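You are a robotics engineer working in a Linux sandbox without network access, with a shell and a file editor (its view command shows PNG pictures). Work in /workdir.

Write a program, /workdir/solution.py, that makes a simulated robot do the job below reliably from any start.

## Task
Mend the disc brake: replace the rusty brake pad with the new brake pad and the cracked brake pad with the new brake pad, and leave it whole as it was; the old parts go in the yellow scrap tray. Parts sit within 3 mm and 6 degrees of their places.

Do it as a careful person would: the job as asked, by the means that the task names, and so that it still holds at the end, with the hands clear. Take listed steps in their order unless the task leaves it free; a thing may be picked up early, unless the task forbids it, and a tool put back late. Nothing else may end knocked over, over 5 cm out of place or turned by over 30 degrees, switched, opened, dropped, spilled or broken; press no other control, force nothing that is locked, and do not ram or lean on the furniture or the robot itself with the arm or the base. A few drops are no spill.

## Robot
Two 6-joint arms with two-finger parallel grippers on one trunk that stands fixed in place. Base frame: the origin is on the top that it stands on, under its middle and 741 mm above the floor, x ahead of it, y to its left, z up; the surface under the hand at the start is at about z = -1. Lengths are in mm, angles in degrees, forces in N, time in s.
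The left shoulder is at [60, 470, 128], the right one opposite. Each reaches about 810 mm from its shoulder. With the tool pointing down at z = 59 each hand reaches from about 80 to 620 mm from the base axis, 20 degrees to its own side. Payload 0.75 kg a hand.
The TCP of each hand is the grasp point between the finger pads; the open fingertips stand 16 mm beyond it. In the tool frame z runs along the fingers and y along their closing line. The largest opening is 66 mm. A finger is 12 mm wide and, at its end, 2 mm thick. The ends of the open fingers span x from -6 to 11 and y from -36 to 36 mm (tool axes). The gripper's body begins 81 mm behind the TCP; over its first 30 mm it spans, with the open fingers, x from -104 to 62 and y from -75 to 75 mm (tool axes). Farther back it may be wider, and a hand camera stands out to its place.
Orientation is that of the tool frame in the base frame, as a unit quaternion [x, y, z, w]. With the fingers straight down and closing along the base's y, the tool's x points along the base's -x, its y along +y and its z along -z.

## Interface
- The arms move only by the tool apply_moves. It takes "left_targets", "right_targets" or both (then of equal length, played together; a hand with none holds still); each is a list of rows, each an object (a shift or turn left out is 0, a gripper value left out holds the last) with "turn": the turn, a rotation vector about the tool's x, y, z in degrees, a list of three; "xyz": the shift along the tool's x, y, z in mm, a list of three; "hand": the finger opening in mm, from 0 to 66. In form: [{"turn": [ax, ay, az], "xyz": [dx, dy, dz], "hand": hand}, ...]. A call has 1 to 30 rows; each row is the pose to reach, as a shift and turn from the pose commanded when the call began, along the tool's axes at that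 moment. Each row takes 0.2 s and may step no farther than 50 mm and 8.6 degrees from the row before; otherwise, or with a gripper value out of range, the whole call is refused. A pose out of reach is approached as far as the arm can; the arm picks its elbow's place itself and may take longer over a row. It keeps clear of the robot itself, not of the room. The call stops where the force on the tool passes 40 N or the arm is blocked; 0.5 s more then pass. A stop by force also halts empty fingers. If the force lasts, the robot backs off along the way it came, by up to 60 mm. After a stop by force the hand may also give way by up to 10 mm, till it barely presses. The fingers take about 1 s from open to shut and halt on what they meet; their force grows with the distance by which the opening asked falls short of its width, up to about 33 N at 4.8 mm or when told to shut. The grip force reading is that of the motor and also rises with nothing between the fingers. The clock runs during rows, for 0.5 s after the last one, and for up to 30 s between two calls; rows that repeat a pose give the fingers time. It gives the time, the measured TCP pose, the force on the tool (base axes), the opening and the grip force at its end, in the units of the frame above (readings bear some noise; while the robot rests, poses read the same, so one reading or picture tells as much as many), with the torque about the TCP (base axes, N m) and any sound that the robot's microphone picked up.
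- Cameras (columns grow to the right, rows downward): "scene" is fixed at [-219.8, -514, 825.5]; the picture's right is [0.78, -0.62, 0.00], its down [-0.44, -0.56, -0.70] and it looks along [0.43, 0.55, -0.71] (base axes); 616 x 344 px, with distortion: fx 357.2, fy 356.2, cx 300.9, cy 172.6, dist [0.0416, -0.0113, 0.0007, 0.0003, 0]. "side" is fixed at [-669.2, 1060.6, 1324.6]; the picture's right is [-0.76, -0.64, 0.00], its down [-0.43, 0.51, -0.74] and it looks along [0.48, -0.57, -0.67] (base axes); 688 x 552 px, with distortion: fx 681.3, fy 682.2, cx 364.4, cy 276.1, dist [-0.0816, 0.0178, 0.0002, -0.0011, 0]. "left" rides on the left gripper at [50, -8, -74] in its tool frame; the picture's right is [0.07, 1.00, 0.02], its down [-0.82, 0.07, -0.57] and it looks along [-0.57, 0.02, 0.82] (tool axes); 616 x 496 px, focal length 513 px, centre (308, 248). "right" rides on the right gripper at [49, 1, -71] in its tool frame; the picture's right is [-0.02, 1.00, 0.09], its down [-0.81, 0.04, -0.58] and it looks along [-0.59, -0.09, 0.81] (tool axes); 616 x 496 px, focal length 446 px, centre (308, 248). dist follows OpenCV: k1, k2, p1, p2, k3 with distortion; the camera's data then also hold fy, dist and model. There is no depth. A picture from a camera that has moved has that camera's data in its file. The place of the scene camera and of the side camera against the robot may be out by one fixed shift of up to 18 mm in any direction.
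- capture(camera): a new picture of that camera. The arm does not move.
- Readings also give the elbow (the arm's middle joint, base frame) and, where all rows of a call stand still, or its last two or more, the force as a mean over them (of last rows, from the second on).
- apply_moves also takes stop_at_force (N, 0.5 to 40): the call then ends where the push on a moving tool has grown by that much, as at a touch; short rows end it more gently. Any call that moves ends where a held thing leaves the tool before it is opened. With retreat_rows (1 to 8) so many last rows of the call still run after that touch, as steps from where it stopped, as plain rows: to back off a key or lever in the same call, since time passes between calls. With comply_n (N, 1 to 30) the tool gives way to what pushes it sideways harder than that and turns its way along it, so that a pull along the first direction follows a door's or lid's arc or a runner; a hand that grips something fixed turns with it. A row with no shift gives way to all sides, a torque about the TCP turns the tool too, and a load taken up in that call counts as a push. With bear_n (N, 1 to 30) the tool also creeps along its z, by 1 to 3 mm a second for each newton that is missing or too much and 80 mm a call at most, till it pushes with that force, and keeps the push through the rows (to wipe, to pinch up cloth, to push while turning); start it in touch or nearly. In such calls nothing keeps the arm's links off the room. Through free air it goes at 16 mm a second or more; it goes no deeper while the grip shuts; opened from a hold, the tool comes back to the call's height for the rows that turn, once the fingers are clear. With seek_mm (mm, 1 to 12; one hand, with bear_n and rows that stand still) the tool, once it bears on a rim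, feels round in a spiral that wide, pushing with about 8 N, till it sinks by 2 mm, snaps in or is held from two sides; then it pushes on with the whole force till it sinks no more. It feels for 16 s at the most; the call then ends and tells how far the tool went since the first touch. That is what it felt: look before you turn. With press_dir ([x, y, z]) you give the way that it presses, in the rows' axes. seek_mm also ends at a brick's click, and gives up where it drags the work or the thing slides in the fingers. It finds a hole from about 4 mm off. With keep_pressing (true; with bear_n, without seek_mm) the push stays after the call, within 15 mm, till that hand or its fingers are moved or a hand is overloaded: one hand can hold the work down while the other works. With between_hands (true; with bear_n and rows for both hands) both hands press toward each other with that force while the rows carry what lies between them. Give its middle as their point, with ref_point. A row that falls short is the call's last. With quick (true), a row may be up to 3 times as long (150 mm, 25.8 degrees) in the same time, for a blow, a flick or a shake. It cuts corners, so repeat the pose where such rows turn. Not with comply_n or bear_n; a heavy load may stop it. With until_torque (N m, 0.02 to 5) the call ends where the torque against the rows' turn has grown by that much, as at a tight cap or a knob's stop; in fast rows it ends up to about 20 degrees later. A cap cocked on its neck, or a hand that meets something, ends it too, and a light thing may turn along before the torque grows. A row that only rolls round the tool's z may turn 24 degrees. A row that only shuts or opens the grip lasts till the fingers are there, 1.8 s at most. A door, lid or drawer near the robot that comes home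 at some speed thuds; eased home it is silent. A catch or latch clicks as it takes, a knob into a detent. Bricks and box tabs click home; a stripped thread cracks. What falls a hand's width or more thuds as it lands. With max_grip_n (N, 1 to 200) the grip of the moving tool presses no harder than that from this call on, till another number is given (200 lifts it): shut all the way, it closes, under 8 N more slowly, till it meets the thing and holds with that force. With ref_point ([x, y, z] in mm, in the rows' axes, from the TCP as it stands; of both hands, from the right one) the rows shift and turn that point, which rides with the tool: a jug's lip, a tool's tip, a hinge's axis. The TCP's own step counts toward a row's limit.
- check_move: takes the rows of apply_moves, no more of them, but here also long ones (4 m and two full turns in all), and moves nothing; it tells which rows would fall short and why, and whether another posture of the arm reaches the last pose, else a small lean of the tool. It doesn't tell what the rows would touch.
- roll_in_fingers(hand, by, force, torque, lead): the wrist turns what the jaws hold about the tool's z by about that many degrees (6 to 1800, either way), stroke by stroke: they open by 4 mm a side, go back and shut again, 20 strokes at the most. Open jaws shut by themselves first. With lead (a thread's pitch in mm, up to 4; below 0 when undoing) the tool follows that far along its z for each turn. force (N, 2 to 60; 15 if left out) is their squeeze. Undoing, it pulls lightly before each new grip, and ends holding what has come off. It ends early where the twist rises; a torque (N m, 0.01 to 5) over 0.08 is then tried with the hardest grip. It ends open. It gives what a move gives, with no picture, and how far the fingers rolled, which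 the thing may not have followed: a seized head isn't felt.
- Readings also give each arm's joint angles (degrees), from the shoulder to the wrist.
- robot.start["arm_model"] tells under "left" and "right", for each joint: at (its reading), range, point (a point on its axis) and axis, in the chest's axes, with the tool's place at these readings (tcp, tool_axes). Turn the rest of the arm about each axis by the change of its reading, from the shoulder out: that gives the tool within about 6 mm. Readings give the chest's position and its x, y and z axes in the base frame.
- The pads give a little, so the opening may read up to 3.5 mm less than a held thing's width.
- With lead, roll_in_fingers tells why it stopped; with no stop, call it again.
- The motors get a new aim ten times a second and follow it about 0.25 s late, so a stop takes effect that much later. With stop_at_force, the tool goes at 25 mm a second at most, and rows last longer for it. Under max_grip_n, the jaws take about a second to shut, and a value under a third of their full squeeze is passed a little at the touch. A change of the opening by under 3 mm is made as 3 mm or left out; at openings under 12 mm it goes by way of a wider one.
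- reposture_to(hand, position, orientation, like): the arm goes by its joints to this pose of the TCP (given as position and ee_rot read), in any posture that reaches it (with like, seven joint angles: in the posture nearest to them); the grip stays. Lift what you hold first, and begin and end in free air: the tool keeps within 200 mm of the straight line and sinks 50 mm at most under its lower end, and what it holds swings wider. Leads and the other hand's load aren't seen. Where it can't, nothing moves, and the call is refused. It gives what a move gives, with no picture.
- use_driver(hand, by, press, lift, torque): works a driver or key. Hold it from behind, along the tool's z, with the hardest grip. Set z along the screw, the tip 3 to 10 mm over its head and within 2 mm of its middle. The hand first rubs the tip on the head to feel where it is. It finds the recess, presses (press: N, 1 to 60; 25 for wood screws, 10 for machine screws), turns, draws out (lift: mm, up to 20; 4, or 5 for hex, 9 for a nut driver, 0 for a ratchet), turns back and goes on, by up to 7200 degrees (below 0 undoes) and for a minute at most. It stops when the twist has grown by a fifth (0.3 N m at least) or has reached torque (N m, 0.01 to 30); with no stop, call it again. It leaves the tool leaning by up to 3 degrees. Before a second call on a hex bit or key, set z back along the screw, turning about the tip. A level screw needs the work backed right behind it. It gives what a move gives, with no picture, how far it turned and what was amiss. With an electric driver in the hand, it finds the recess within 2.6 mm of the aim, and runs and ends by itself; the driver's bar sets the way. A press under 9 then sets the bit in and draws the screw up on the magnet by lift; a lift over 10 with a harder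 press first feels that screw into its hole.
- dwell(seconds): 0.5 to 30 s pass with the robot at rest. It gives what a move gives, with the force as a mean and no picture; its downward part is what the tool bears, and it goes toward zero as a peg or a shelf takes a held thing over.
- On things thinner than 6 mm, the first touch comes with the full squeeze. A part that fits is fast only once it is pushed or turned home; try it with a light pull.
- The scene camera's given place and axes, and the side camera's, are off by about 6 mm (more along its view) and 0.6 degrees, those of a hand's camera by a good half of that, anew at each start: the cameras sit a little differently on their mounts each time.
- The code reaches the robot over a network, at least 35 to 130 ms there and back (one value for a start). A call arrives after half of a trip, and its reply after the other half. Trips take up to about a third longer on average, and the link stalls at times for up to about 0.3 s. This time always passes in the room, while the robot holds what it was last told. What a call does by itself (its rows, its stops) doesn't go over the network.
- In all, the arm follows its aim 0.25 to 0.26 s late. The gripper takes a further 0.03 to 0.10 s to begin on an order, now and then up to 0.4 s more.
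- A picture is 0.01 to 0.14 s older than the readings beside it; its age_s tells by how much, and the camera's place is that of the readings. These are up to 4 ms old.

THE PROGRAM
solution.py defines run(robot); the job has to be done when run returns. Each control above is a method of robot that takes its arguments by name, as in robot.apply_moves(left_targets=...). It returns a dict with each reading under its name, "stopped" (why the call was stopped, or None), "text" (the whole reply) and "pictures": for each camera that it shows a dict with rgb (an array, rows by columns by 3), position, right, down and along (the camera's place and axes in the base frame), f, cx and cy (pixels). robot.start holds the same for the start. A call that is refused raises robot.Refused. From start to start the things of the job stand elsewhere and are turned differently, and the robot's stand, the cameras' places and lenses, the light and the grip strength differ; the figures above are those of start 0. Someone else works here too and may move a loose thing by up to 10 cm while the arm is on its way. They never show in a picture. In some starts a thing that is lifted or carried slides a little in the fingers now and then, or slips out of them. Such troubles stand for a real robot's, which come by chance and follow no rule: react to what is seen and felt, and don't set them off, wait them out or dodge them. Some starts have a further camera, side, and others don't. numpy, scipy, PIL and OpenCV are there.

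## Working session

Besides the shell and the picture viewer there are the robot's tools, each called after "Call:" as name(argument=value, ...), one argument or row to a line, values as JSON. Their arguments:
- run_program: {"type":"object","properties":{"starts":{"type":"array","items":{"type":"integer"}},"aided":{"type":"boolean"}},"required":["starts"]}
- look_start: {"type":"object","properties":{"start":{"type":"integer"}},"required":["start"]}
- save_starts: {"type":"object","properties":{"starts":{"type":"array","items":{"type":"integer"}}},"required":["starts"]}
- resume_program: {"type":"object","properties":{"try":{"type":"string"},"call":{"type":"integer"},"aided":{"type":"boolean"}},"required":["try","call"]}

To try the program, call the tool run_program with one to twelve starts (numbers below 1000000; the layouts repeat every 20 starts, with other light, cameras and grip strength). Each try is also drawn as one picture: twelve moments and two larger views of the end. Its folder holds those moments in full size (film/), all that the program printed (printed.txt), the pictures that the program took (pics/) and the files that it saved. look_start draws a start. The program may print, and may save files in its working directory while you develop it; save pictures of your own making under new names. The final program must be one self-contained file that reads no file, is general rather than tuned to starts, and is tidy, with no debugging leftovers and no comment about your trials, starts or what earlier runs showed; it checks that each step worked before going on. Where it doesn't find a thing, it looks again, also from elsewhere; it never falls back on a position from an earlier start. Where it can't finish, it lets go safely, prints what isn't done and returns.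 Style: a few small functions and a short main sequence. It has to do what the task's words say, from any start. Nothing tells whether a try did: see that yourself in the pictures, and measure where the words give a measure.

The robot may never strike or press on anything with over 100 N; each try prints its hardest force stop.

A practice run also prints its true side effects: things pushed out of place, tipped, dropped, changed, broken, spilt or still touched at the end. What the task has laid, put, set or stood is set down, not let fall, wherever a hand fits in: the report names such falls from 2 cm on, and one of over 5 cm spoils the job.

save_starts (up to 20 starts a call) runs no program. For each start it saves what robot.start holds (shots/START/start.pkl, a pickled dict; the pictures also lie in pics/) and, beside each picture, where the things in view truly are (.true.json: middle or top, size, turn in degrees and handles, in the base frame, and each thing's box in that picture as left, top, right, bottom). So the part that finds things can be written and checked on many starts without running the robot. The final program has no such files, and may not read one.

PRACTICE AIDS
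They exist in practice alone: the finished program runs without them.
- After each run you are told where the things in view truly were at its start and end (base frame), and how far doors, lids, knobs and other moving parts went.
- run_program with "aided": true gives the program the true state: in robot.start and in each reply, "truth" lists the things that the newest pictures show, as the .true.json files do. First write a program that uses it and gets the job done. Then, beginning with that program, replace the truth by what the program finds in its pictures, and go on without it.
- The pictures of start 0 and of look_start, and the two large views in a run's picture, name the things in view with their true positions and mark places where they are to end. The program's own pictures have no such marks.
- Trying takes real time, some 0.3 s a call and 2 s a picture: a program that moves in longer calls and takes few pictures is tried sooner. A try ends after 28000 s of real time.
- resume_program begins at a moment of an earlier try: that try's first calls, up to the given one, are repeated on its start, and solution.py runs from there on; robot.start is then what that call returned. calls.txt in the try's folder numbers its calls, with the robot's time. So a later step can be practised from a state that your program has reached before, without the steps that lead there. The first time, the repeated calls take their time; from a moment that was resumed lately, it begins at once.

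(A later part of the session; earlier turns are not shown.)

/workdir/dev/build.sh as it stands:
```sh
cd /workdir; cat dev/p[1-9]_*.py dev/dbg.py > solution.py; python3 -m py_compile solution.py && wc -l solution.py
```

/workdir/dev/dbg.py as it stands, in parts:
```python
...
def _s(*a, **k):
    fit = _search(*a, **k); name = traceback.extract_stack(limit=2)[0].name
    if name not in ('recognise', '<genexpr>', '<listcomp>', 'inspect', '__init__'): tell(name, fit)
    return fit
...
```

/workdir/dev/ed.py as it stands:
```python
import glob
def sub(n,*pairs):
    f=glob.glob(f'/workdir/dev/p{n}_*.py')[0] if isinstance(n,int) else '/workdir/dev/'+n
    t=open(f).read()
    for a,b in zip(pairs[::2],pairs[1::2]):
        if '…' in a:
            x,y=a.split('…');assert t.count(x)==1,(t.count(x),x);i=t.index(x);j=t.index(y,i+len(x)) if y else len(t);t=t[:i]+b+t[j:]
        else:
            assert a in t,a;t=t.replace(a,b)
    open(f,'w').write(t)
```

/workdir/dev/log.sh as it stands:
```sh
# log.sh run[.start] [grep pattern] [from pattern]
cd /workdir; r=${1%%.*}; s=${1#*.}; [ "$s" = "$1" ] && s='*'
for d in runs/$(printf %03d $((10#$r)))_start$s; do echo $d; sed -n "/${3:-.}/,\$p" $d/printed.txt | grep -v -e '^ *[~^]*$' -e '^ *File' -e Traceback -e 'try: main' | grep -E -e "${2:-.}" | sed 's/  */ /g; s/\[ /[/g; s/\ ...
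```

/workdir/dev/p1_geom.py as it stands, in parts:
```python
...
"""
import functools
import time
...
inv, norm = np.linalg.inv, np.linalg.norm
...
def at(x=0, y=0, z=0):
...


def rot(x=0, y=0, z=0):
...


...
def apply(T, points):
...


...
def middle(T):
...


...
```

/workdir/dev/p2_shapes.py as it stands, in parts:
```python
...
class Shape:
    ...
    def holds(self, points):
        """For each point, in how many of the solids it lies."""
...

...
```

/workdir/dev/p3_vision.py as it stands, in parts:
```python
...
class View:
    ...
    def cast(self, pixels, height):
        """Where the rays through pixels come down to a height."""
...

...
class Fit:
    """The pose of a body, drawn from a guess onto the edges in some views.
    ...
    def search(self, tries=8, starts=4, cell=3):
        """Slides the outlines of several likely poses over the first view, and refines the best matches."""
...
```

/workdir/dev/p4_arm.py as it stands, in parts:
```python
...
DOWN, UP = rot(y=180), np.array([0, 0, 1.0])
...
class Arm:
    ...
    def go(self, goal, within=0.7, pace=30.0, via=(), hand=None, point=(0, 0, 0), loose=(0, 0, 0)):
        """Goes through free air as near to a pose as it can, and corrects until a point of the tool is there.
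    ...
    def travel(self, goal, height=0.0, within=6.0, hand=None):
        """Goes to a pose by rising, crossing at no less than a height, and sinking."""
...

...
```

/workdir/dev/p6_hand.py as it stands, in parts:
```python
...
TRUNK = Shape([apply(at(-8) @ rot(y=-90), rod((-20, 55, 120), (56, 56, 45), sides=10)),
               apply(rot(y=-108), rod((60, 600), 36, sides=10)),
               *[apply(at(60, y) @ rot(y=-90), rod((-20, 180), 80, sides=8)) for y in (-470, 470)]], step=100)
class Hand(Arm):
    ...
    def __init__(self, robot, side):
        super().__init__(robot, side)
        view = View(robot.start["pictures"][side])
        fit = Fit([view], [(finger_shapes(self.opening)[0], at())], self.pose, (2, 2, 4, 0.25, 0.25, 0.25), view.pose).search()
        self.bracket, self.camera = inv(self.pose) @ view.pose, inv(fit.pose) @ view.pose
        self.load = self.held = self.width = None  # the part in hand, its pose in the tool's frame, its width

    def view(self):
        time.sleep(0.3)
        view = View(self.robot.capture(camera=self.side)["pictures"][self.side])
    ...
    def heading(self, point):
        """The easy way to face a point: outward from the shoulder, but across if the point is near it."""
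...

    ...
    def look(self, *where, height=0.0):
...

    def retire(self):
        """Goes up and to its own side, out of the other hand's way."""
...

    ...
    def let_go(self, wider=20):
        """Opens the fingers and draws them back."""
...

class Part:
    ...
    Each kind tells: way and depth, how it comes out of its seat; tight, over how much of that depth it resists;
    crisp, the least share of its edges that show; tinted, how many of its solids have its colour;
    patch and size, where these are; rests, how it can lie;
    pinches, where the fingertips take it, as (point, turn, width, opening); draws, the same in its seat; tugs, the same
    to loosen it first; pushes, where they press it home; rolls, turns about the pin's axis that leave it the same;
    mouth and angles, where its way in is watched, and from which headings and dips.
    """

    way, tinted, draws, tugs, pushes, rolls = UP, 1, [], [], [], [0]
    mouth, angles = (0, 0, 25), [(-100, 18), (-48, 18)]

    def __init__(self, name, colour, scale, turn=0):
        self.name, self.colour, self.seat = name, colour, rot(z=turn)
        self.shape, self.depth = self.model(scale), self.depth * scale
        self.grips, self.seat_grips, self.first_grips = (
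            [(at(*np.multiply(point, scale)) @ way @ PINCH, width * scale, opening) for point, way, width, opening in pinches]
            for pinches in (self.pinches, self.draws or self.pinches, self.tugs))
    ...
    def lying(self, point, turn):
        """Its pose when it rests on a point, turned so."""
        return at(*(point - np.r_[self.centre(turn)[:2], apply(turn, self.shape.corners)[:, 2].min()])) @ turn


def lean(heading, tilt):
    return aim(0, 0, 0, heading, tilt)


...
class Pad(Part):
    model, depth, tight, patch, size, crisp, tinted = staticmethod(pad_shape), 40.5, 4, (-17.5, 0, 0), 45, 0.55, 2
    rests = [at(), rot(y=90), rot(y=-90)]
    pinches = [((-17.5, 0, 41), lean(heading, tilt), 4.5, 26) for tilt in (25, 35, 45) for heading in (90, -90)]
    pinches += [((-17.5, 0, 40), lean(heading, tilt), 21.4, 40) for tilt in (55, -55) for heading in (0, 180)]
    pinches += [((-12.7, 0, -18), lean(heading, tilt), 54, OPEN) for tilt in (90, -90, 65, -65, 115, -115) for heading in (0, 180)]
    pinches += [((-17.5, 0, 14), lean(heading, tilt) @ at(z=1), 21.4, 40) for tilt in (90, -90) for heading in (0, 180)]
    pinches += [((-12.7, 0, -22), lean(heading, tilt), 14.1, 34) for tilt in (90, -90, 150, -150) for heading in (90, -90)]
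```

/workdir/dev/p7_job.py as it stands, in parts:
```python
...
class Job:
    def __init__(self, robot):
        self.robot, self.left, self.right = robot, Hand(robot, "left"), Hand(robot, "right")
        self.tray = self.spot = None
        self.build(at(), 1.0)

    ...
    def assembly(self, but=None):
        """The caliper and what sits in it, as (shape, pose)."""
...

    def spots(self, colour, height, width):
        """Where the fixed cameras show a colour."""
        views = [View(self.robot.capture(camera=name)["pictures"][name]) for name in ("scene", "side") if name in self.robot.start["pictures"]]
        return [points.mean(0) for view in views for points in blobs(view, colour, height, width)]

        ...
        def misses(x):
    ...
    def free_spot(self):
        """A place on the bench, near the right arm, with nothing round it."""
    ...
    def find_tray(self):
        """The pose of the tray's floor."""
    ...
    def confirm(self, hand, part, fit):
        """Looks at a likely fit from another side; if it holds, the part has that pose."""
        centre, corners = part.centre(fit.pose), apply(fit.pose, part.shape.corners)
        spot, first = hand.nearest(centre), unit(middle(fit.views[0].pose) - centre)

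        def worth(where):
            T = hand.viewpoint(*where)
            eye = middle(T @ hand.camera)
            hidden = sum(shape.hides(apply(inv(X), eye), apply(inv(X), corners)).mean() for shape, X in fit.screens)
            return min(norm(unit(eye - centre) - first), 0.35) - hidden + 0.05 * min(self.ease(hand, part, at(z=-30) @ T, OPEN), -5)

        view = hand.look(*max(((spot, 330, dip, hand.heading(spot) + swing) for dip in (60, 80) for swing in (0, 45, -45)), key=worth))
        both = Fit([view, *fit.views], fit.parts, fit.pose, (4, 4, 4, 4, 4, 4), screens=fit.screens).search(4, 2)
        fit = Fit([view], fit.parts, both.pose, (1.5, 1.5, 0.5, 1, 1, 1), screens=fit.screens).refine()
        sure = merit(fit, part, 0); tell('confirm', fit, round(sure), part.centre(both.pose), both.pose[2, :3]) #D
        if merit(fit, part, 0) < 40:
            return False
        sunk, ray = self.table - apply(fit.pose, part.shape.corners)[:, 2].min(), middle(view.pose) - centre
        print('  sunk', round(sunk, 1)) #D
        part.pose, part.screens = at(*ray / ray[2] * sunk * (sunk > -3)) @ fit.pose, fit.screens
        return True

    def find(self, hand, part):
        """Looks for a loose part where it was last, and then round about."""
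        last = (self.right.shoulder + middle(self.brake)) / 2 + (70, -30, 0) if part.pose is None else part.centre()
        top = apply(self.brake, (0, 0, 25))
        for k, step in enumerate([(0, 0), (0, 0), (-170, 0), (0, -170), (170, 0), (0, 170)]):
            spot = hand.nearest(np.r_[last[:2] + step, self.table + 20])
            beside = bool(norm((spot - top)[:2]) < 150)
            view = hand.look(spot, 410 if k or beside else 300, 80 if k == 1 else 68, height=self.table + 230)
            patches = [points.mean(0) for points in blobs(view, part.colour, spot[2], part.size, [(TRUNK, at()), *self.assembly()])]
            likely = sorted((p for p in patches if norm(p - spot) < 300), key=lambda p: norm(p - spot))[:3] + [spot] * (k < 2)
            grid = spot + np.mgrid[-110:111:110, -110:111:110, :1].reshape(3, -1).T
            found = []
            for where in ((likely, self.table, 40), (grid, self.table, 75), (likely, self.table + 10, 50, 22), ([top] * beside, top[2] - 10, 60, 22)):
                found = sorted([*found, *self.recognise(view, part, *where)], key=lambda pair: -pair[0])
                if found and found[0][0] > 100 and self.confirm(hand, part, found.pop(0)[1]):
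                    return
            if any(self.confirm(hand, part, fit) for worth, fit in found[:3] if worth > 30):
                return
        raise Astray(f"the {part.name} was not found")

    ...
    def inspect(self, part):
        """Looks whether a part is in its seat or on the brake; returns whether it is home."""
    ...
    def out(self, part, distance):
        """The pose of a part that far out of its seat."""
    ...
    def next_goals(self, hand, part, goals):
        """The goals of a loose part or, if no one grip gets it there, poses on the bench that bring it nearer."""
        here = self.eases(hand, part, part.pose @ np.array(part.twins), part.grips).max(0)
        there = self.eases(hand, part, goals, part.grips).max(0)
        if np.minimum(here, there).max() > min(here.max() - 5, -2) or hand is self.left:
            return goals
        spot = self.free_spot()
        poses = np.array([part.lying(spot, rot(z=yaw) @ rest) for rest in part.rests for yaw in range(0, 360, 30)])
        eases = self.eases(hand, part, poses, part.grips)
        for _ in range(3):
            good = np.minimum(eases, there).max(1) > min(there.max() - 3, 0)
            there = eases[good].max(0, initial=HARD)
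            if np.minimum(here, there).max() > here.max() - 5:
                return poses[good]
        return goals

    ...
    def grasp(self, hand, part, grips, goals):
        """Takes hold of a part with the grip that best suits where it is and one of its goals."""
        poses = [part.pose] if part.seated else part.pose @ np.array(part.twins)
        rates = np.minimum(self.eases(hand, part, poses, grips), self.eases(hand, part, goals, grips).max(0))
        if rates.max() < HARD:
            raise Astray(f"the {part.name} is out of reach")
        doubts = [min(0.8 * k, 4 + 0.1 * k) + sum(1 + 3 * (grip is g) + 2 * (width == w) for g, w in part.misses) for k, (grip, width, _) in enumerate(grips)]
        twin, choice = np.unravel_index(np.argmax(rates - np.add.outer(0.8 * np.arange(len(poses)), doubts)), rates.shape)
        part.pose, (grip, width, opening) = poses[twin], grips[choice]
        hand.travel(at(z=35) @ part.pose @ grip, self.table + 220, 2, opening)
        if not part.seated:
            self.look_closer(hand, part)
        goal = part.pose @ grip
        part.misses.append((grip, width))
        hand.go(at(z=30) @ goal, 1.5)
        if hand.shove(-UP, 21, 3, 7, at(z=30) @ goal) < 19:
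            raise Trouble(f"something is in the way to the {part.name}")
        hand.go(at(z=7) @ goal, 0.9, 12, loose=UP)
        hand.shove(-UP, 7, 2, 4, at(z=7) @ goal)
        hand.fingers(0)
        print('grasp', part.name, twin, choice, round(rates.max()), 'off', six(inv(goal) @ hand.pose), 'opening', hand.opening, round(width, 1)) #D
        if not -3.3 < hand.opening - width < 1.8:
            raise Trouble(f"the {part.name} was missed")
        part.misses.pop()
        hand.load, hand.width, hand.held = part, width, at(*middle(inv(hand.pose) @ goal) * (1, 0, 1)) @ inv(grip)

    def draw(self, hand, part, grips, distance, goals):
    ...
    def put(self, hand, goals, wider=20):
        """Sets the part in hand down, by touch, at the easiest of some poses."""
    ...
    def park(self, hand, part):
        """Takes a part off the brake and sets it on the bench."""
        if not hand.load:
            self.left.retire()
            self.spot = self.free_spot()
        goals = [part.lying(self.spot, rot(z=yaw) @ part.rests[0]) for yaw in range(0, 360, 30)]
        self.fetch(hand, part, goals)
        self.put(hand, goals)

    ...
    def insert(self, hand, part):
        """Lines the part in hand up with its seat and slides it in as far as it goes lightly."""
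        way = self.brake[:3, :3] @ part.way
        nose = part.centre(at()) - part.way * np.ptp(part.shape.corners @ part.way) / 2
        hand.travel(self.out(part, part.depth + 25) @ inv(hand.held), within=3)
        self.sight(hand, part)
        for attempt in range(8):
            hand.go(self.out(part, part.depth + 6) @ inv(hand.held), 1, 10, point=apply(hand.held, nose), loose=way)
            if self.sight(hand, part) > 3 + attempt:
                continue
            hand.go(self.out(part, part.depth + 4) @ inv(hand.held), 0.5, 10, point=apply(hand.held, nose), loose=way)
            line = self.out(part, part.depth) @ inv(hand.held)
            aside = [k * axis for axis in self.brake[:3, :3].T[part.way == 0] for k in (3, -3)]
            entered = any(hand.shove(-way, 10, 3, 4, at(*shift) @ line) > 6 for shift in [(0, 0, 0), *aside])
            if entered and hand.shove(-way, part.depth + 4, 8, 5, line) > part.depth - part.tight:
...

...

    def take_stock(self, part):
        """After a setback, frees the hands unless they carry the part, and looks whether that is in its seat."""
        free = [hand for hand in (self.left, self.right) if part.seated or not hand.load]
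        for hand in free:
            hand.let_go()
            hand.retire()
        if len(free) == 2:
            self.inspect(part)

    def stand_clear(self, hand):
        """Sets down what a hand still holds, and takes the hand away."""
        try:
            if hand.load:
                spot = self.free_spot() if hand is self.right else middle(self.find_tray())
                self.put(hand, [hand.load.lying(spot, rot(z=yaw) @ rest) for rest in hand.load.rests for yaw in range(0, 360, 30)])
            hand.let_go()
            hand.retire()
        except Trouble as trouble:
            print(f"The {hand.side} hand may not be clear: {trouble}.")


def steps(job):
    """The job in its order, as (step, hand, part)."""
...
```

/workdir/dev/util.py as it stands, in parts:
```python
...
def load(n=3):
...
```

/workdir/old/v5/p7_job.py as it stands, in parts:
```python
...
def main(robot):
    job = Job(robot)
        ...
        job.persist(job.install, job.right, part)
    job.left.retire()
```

View /workdir/pics/b.png

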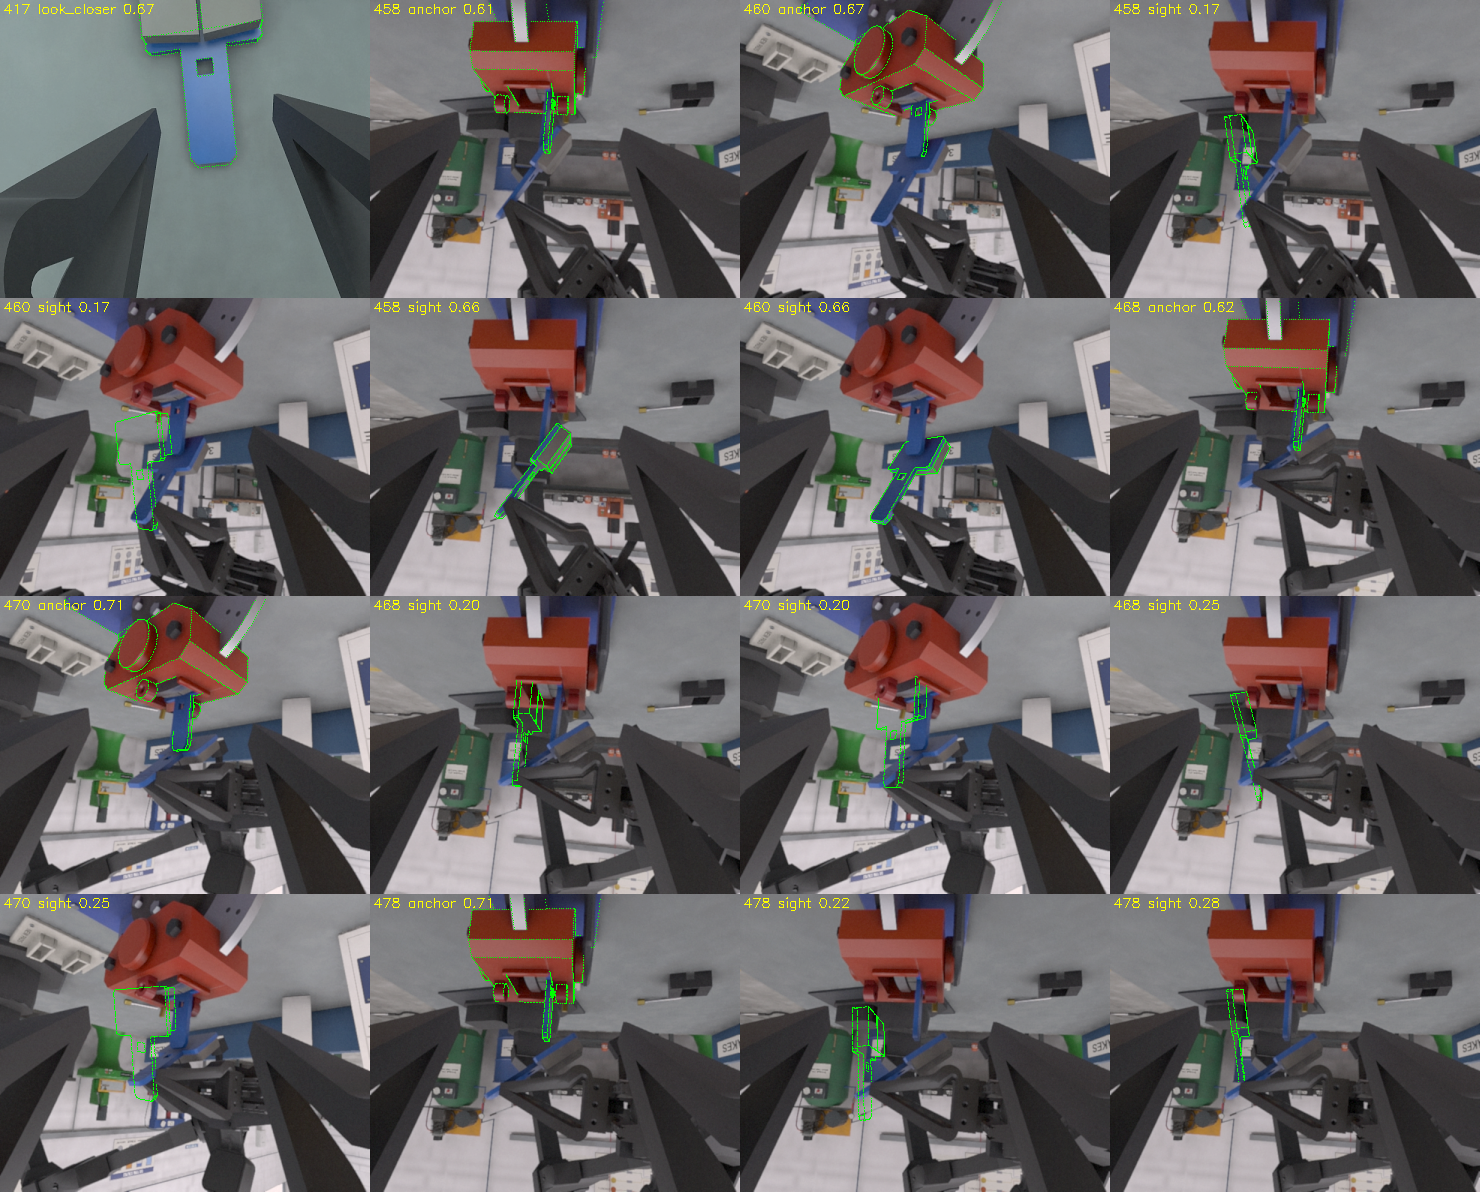

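View /workdir/pics/a.png

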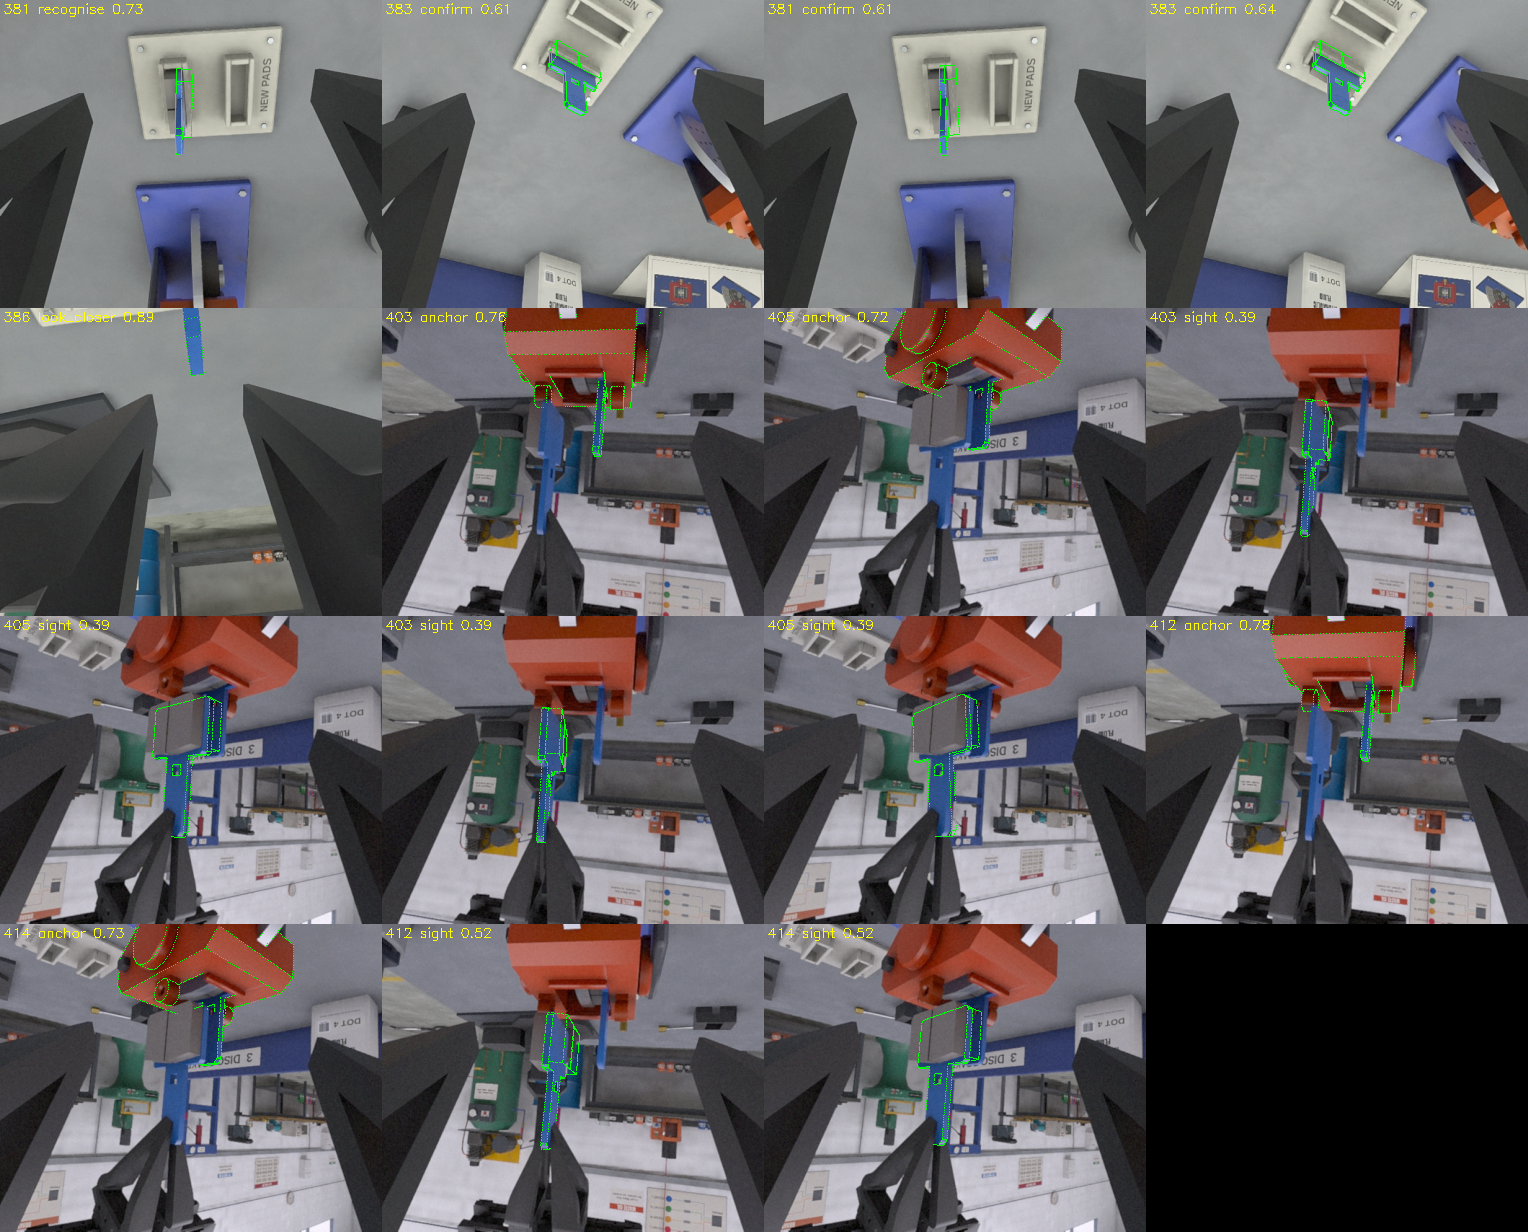

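```bash
cd /workdir; bash dev/log.sh 27.45 '' 'inspect .*new front' | head -32; for s in 40 41 44 45 46 48 50 51; do bash dev/log.sh 27.$s 'recognise|confirm.*fill|sunk' | sed -E 's/(recognise|confirm|inspect) \[[^]]*\]/\1/; s/ share//; s/recognise/rec/; s/ \[.*//; s/fill //' | tr '\n' '|'; echo; done
```

```text
runs/027_start45
422 inspect [1 0.7 0.3 -0.2 0 0.8] share 0.89 418 fill 0.86 new front pad [0.9 1 0.3 -0.2 -0 0.8]
425 recognise [-1.6 -0.4 2.9 -1.3 -3.8 -1.9] share 0.77 415 fill 0.87 pad pin 40 0 merit 144 [367.2 -501.5 13.6] [0 -0.5 0.9]
427 confirm [1.8 1 -7 -2.2 3.2 0.3] share 0.72 832 
427 confirm [0.3 0.1 -0.1 -0.3 0.1 -0] share 0.74 418 fill 0.81 112 [369.1 -500.4 4.8] [-0 -0.6 0.8]
 sunk 3.3
431 look_closer [-1 0.8 0.3 -1 -2.8 0.4] share 0.63 408 
 close 75.68528440315603 0.9303106633081444 [367.6 -501.1 9.9]
0.0/7.5 0.0/13.9 1.1/22.0 0.0/4.6 2.0/8.2 
grasp pad pin 0 0 5 off [0.6 0.4 1.3 -0.2 0.3 0.2] opening 14.8 16.1
452 anchor [-1.5 -0 -1 -0.2 0.3 0.1] share 0.83 1069 
454 anchor [0.8 -0.6 0 0.2 0.2 -0] share 0.85 866 
454 sight [-1 -0.7 4.2 0.3 1 -1.4] share 0.76 764 
 sight [-97.3 2.1 -5.8 -0.6 -0.1 1.7] 0.76 0.83
459 anchor [-1.1 0.5 -0.2 -0.1 -0.1 0] share 0.83 1040 
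461 anchor [0.9 -0.4 0.3 0.1 0.1 -0] share 0.86 870 
461 sight [-0.8 -0 0.1 0.3 0 0.5] share 0.73 798 
 sight [-78.1 0 -0.1 -0.1 -0 -0.5] 0.73 0.86
0.0/1.8 0.0/4.8 0.4/9.4 0.0/13.8 0.3/19.0 0.2/23.5 0.4/28.4 0.5/28.9 2.4/31.4 3.6/31.4 5.8/33.4 7.1/35.1 8.0/37.2 8.0/37.2 8.0/38.0 8.0/38.3 
492 anchor [-0.9 0.2 -0.3 -0.1 -0.1 -0] share 0.83 1054 
494 anchor [0.8 0 0.1 0.1 0.2 0] share 0.84 955 
494 sight [0.5 -0.2 0.3 0.3 -0.5 -0.2] share 0.66 731 
 sight [-35 0.5 0.2 -0.4 -0.4 0.7] 0.66 0.86
0.0/2.9 0.7/4.8 2.0/4.8 4.2/5.0 6.3/5.2 8.4/4.8 10.7/4.9 12.9/5.8 14.7/6.1 16.7/6.2 18.9/9.2 19.8/12.9 20.4/18.3 20.2/23.7 20.1/27.4 20.7/29.9 21.8/34.1 22.2/35.0 
 !! call 519 stopped in row 3 (right hand): the arm was blocked (hand on something outside); the comman 
 !! slack 519 [-7.5 -0.5 -0.5 -2.5 0.5 0.1]
23.9/36.0 
 !! call 520 stopped in row 3 (right hand): the arm was blocked (hand on something outside); the comman snap 
 !! slack 520 [-7.4 -0 -1 -3.6 1 0.5]
25.9/40.3 
526 anchor [-0.5 0 -0.2 -0.1 -0.2 -0] share 0.82 1021 
528 anchor [0.5 -0.3 0.2 0.1 0.2 -0] share 0.83 941 
runs/027_start40|214 rec 0.78 555 0.92 rusty pad 40 0 merit 151|216 confirm 0.62 494 0.87 86| sunk -0.6|277 rec 0.78 621 0.81 cracked pad 40 0 merit 199|279 confirm 0.81 634 0.82 221| sunk 1.5|283 rec 0.81 446 0.87 new rear pad 40 0 merit 149|283 rec 0.79 414 0.80 new rear pad 40 0 merit 104|283 rec 0.70 405 0.91 new rear pad 40 0 merit 102|285 confirm 0.92 473 0.85 194| sunk -6.5|354 rec 0.84 410 0.92 new front pad 40 0 merit 142|356 confirm 0.82 461 0.86 152| sunk -5.0|426 rec 0.74 410 0.83 pad pin 40 0 merit 120|428 confirm 0.69 418 0.86 110| sunk 2.9|518 rec 0.94 388 0.99 pad cover 40 0 merit 227|520 confirm 0.91 388 0.99 217| sunk 2.5|
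runs/027_start41|218 rec 0.86 501 0.95 rusty pad 40 0 merit 214|220 confirm 0.78 540 0.94 188| sunk -0.8|291 rec 0.86 649 0.78 cracked pad 40 0 merit 227|291 rec 0.75 386 0.97 cracked pad 40 0 merit 123|293 confirm 0.84 532 0.70 156| sunk -0.6|296 rec 0.81 395 0.93 new rear pad 40 0 merit 133|296 rec 0.85 392 0.77 new rear pad 40 0 merit 132|298 confirm 0.84 444 0.90 172| sunk -5.1|375 rec 0.88 392 0.83 new front pad 40 0 merit 149|375 rec 0.61 393 0.65 new front pad 40 0 merit 39|377 confirm 0.88 447 0.95 200| sunk -5.5|455 rec 0.75 409 0.88 pad pin 40 0 merit 126|455 rec 0.54 380 0.88 pad pin 40 0 merit 34|457 confirm 0.78 408 0.85 132| sunk 4.0|546 rec 0.99 314 1.00 pad cover 40 0 merit 220|548 confirm 0.97 380 1.00 267| sunk 3.3|
runs/027_start44|227 rec 0.80 622 0.79 rusty pad 40 0 merit 170|229 confirm 0.75 628 0.88 189| sunk 0.5|293 rec 0.73 495 0.94 cracked pad 40 0 merit 153|293 rec 0.81 540 0.55 cracked pad 40 0 merit 79|295 confirm 0.70 495 0.90 123| sunk -1.3|298 rec 0.89 446 0.91 new rear pad 40 0 merit 197|298 rec 0.79 455 0.90 new rear pad 40 0 merit 136|300 confirm 0.91 452 0.88 209| sunk -3.9|365 rec 0.80 454 0.90 new front pad 40 0 merit 133|365 rec 0.60 397 0.45 new front pad 40 0 merit 24|367 confirm 0.83 455 0.89 161| sunk -3.8|428 rec 0.72 415 0.86 pad pin 40 0 merit 112|430 confirm 0.68 417 0.86 94| sunk 6.1|524 rec 0.97 390 0.99 pad cover 40 0 merit 213|524 rec 0.82 438 0.99 pad cover 40 0 merit 131|526 confirm 0.97 390 0.99 252| sunk 5.0|
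runs/027_start45|226 rec 0.76 680 0.71 rusty pad 40 0 merit 179|228 confirm 0.80 615 0.81 197| sunk -0.5|282 rec 0.85 492 0.95 cracked pad 40 0 merit 209|282 rec 0.84 510 0.51 cracked pad 40 0 merit 84|282 rec 0.63 353 0.46 cracked pad 40 0 merit 27|284 confirm 0.70 494 0.89 119| sunk -0.7|287 rec 0.89 453 0.89 new rear pad 40 0 merit 216|287 rec 0.76 473 0.89 new rear pad 40 0 merit 144|289 confirm 0.83 406 0.70 118| sunk -4.3|359 rec 0.73 461 0.89 new front pad 40 0 merit 134|361 confirm 0.83 462 0.87 188| sunk -4.9|425 rec 0.77 415 0.87 pad pin 40 0 merit 144|427 confirm 0.74 418 0.81 112| sunk 3.3|531 rec 0.97 323 1.00 pad cover 40 0 merit 218|533 confirm 0.96 390 1.00 271| sunk 2.1|
runs/027_start46|241 rec 0.79 653 0.69 rusty pad 40 0 merit 158|243 confirm 0.78 580 0.67 131| sunk 2.4|301 rec 0.76 505 0.94 cracked pad 40 0 merit 156|303 confirm 0.76 511 0.92 160| sunk 0.5|306 rec 0.88 396 0.92 new rear pad 40 0 merit 172|306 rec 0.86 281 0.82 new rear pad 40 0 merit 110|306 rec 0.62 279 0.59 new rear pad 40 0 merit 32|308 confirm 0.85 431 0.85 155| sunk -5.1|399 rec 0.85 215 0.67 new front pad 40 0 merit 68|399 rec 0.61 308 0.61 new front pad 40 0 merit 34|399 rec 0.70 303 0.52 new front pad 75 0 merit 45|399 rec 0.62 303 0.61 new front pad 75 0 merit 36|399 rec 0.66 382 0.91 new front pad 75 0 merit 12|399 rec 0.62 306 0.60 new front pad 50 22 merit 43|401 confirm 0.90 399 0.95 188| sunk -3.7|483 rec 0.77 410 0.86 pad pin 40 0 merit 133|485 confirm 0.79 404 0.83 138| sunk 2.5|591 rec 0.97 383 1.00 pad cover 40 0 merit 247|591 rec 0.78 431 0.99 pad cover 40 0 merit 95|593 confirm 0.94 383 0.99 250| sunk 2.6|
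runs/027_start48|216 rec 0.80 630 0.76 rusty pad 40 0 merit 189|218 confirm 0.76 691 0.76 203| sunk -0.3|271 rec 0.80 673 0.78 cracked pad 40 0 merit 205|271 rec 0.55 608 0.49 cracked pad 40 0 merit 31|273 confirm 0.79 653 0.70 167| sunk -0.2|276 rec 0.93 417 0.97 new rear pad 40 0 merit 231|276 rec 0.91 413 0.96 new rear pad 40 0 merit 214|278 confirm 0.88 423 0.78 160| sunk -5.3|354 rec 0.91 414 0.95 new front pad 40 0 merit 217|356 confirm 0.92 353 0.96 200| sunk -5.9|432 rec 0.79 421 0.91 pad pin 40 0 merit 164|434 confirm 0.71 426 0.88 113| sunk 3.9|529 rec 0.99 330 1.00 pad cover 40 0 merit 232|529 rec 0.79 448 1.00 pad cover 40 0 merit 162|531 confirm 0.96 398 1.00 278| sunk 3.9|
runs/027_start50|236 rec 0.74 513 0.94 rusty pad 40 0 merit 170|238 confirm 0.76 560 0.93 163| sunk -1.0|300 rec 0.81 670 0.84 cracked pad 40 0 merit 216|302 confirm 0.79 595 0.74 160| sunk 0.0|305 rec 0.78 465 0.84 new rear pad 40 0 merit 134|307 confirm 0.82 477 0.84 164| sunk -5.2|384 rec 0.61 566 0.74 new front pad 50 22 merit 55|386 confirm 0.05 660 0.00 0|388 rec 0.57 429 0.47 new front pad 40 0 merit 26|388 rec 0.73 330 0.47 new front pad 75 0 merit 45|388 rec 0.60 429 0.47 new front pad 75 0 merit 27|388 rec 0.67 574 0.50 new front pad 50 22 merit 52|390 confirm 0.81 469 0.83 144| sunk -4.9|464 rec 0.78 421 0.87 pad pin 40 0 merit 130|466 confirm 0.76 415 0.86 115| sunk 5.6|561 rec 0.97 393 0.99 pad cover 40 0 merit 222|561 rec 0.75 443 0.99 pad cover 40 0 merit 113|563 confirm 0.94 393 0.99 231| sunk 4.4|
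runs/027_start51|221 rec 0.81 680 0.75 rusty pad 40 0 merit 206|223 confirm 0.77 615 0.86 200| sunk 0.1|278 rec 0.77 510 0.95 cracked pad 40 0 merit 183|278 rec 0.80 538 0.58 cracked pad 40 0 merit 99|280 confirm 0.72 516 0.93 153| sunk -0.9|283 rec 0.78 466 0.93 new rear pad 40 0 merit 158|285 confirm 0.88 472 0.93 223| sunk -6.7|351 rec 0.61 374 0.73 new front pad 40 0 merit 36|351 rec 0.59 370 0.69 new front pad 75 0 merit 37|351 rec 0.66 262 0.49 new front pad 75 0 merit 28|353 confirm 0.40 339 0.66 0|355 confirm 0.49 431 0.73 0|357 rec 0.64 254 0.57 new front pad 75 0 merit 28|357 rec 0.64 479 0.47 new front pad 50 22 merit 38|359 confirm 0.57 446 0.28 0|363 rec 0.86 380 0.86 new front pad 40 0 merit 157|363 rec 0.70 378 0.73 new front pad 40 0 merit 79|363 rec 0.65 390 0.75 new front pad 40 0 merit 66|365 confirm 0.83 486 0.92 189| sunk -9.8|431 rec 0.77 414 0.90 pad pin 40 0 merit 142|431 rec 0.55 361 0.87 pad pin 40 0 merit 35|433 confirm 0.69 413 0.89 108| sunk 1.4|529 rec 0.98 323 1.00 pad cover 40 0 merit 214|531 confirm 0.97 390 1.00 268| sunk 0.6|
```

```bash
cd /workdir/dev; cat > /tmp/e.py <<'E'
from ed import sub
sub(7,'self.tray = self.spot = None','self.tray = self.clutter = None',
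'''        """A place on the bench, near the right arm, with nothing round it."""…    def find_tray''','''        """A place on the bench, near the right arm, with nothing round it; the bench is viewed anew if that hand is empty."""
        centre = np.r_[self.right.shoulder[:2] + (350, 70), self.table]
        if not self.right.load:
            view = self.right.look(centre, 420, 75, height=self.table + 280)
            edges = norm(np.gradient(cv2.GaussianBlur(view.smooth, (0, 0), 1.5), axis=(0, 1)), axis=(0, 3)) > 2.5
            edges[[0, -1]] = edges[:, [0, -1]] = True
            self.clutter = view.cast(np.argwhere(edges)[::7, ::-1], self.table)
        clutter = np.vstack([self.clutter, *[apply(T, shape.corners) for shape, T in self.parked(self.right.load)]])
        grid = centre + np.array([(x, y, 0) for x in range(-120, 46, 15) for y in range(-120, 151, 15)])
        return max(grid, key=lambda point: min(norm(clutter - point, axis=1).min(), 120) - 0.1 * norm(point - centre))

''','''    def spots(self''','''    def parked(self, but=None):
        """What waits on the bench to be put back, as (shape, pose)."""
        return [(p.shape, p.pose) for p in (self.cover, self.pin) if not p.seated and p is not but]

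    def spots(self''','''        parked = [(p.shape, p.pose) for p in (self.cover…    def eases''','''        obstacles = [(TRUNK, at()), *self.assembly(part), *self.parked(part)]
        return room - 3 * sum(np.count_nonzero(shape.holds(apply(inv(X), swept))) for shape, X in obstacles)

''','''        if not hand.load:
            self.left.retire()
            self.spot = self.free_spot()
        goals = [part.lying(self.spot,''','''        spot = self.free_spot()
        goals = [part.lying(spot,''',
'''        both = Fit([view, *fit.views], fit.parts, fit.pose, (4, 4, 4, 4, 4, 4), screens=fit.screens).search(4, 2)
''','''        rivals = [Fit([view, *fit.views], fit.parts, fit.pose @ flip, [4] * 6, screens=fit.screens).search(4, 2) for flip in part.flips]
        both = max(rivals, key=lambda rival: rival.score)
''','''            view = hand.look(spot, 410 if k or beside else 300, 80 if k == 1 else 68, height=self.table + 230)
''','''            heading = hand.heading(spot) + (0 if k or beside else 35 * np.sign(hand.shoulder[1]))
            view = hand.look(spot, 410 if k or beside else 300, 80 if k == 1 else 68, heading, height=self.table + 230)
''','''        hand.travel(self.out(part, part.depth + 25) @ inv(hand.held), within=3)
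''','''        before = self.out(part, part.depth + 25) @ inv(hand.held)
        hand.travel(at(z=45) @ before)
        hand.go(before, 3)
''','''    def take_stock(self…def steps(job)''','''    def take_stock(self, part):
        """Frees the hands and looks whether a part is in its seat; a hand that carries it first gets a second try."""
        for hand in (self.left, self.right):
            hand.setbacks += 1
            if hand.load and not part.seated and hand.setbacks < 2:
                return
        self.free_hands()
        self.inspect(part)

    def free_hands(self):
        """Sets down what is carried, lets go and takes both hands away."""
        for hand in sorted((self.left, self.right), key=lambda hand: hand.load is not None):
            if hand.load and not hand.load.seated:
                spot = self.free_spot() if hand is self.right else middle(self.find_tray())
                self.put(hand, hand.load.lyings(spot))
            hand.let_go()
            hand.retire()


''','''        spot = self.free_spot()
        poses = np.array([part.lying(spot, rot(z=yaw) @ rest) for rest in part.rests for yaw in range(0, 360, 30)])
''','''        poses = part.lyings(self.free_spot())
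''','''        spot = self.free_spot()
        goals = [part.lying(spot, rot(z=yaw) @ part.rests[0]) for yaw in range(0, 360, 30)]
''','''        goals = part.lyings(self.free_spot(), 1)
''','''        print("The brake is mended…''','''        job.left.retire()
        print("The brake is mended, and the old pads are in the scrap tray.")
    except Trouble as trouble:
        undone = ", ".join(f"{step.__name__} the {part.name}" for step, _, part in steps(job)[done:])
        print(f"Stopped: {trouble}. Not done: {undone}.")
        for _ in range(3):
            with contextlib.suppress(Trouble):
                return job.free_hands()
''')
sub(1,'import functools','import contextlib\nimport functools')
sub(6,'''its width

''','''its width
        self.setbacks = 0  # with that part in this grip

''','''[:, 2].min()])) @ turn
''','''[:, 2].min()])) @ turn

    def lyings(self, point, count=None):
        """Its poses on a point, in so many of its rests and with any heading."""
        return np.array([self.lying(point, rot(z=yaw) @ rest) for rest in self.rests[:count] for yaw in range(0, 360, 30)])
''','''    way, tinted, draws, tugs, pushes, rolls = UP, 1, [], [], [], [0]''','''    way, tinted, draws, tugs, pushes, rolls, flips = UP, 1, [], [], [], [0], [at()]''',
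'''    rests = [at(), rot(y=90), rot(y=-90)]''','''    rests, flips = [at(), rot(y=90), rot(y=-90)], [at(), at(-35) @ rot(z=180)]''')
sub(7,'''        part.misses.pop()
''','''        part.misses.pop()
        hand.setbacks = 0
''')
E
PYTHONPATH=. python3 /tmp/e.py; cd ..; bash dev/build.sh
```

```text
1293 solution.py
```

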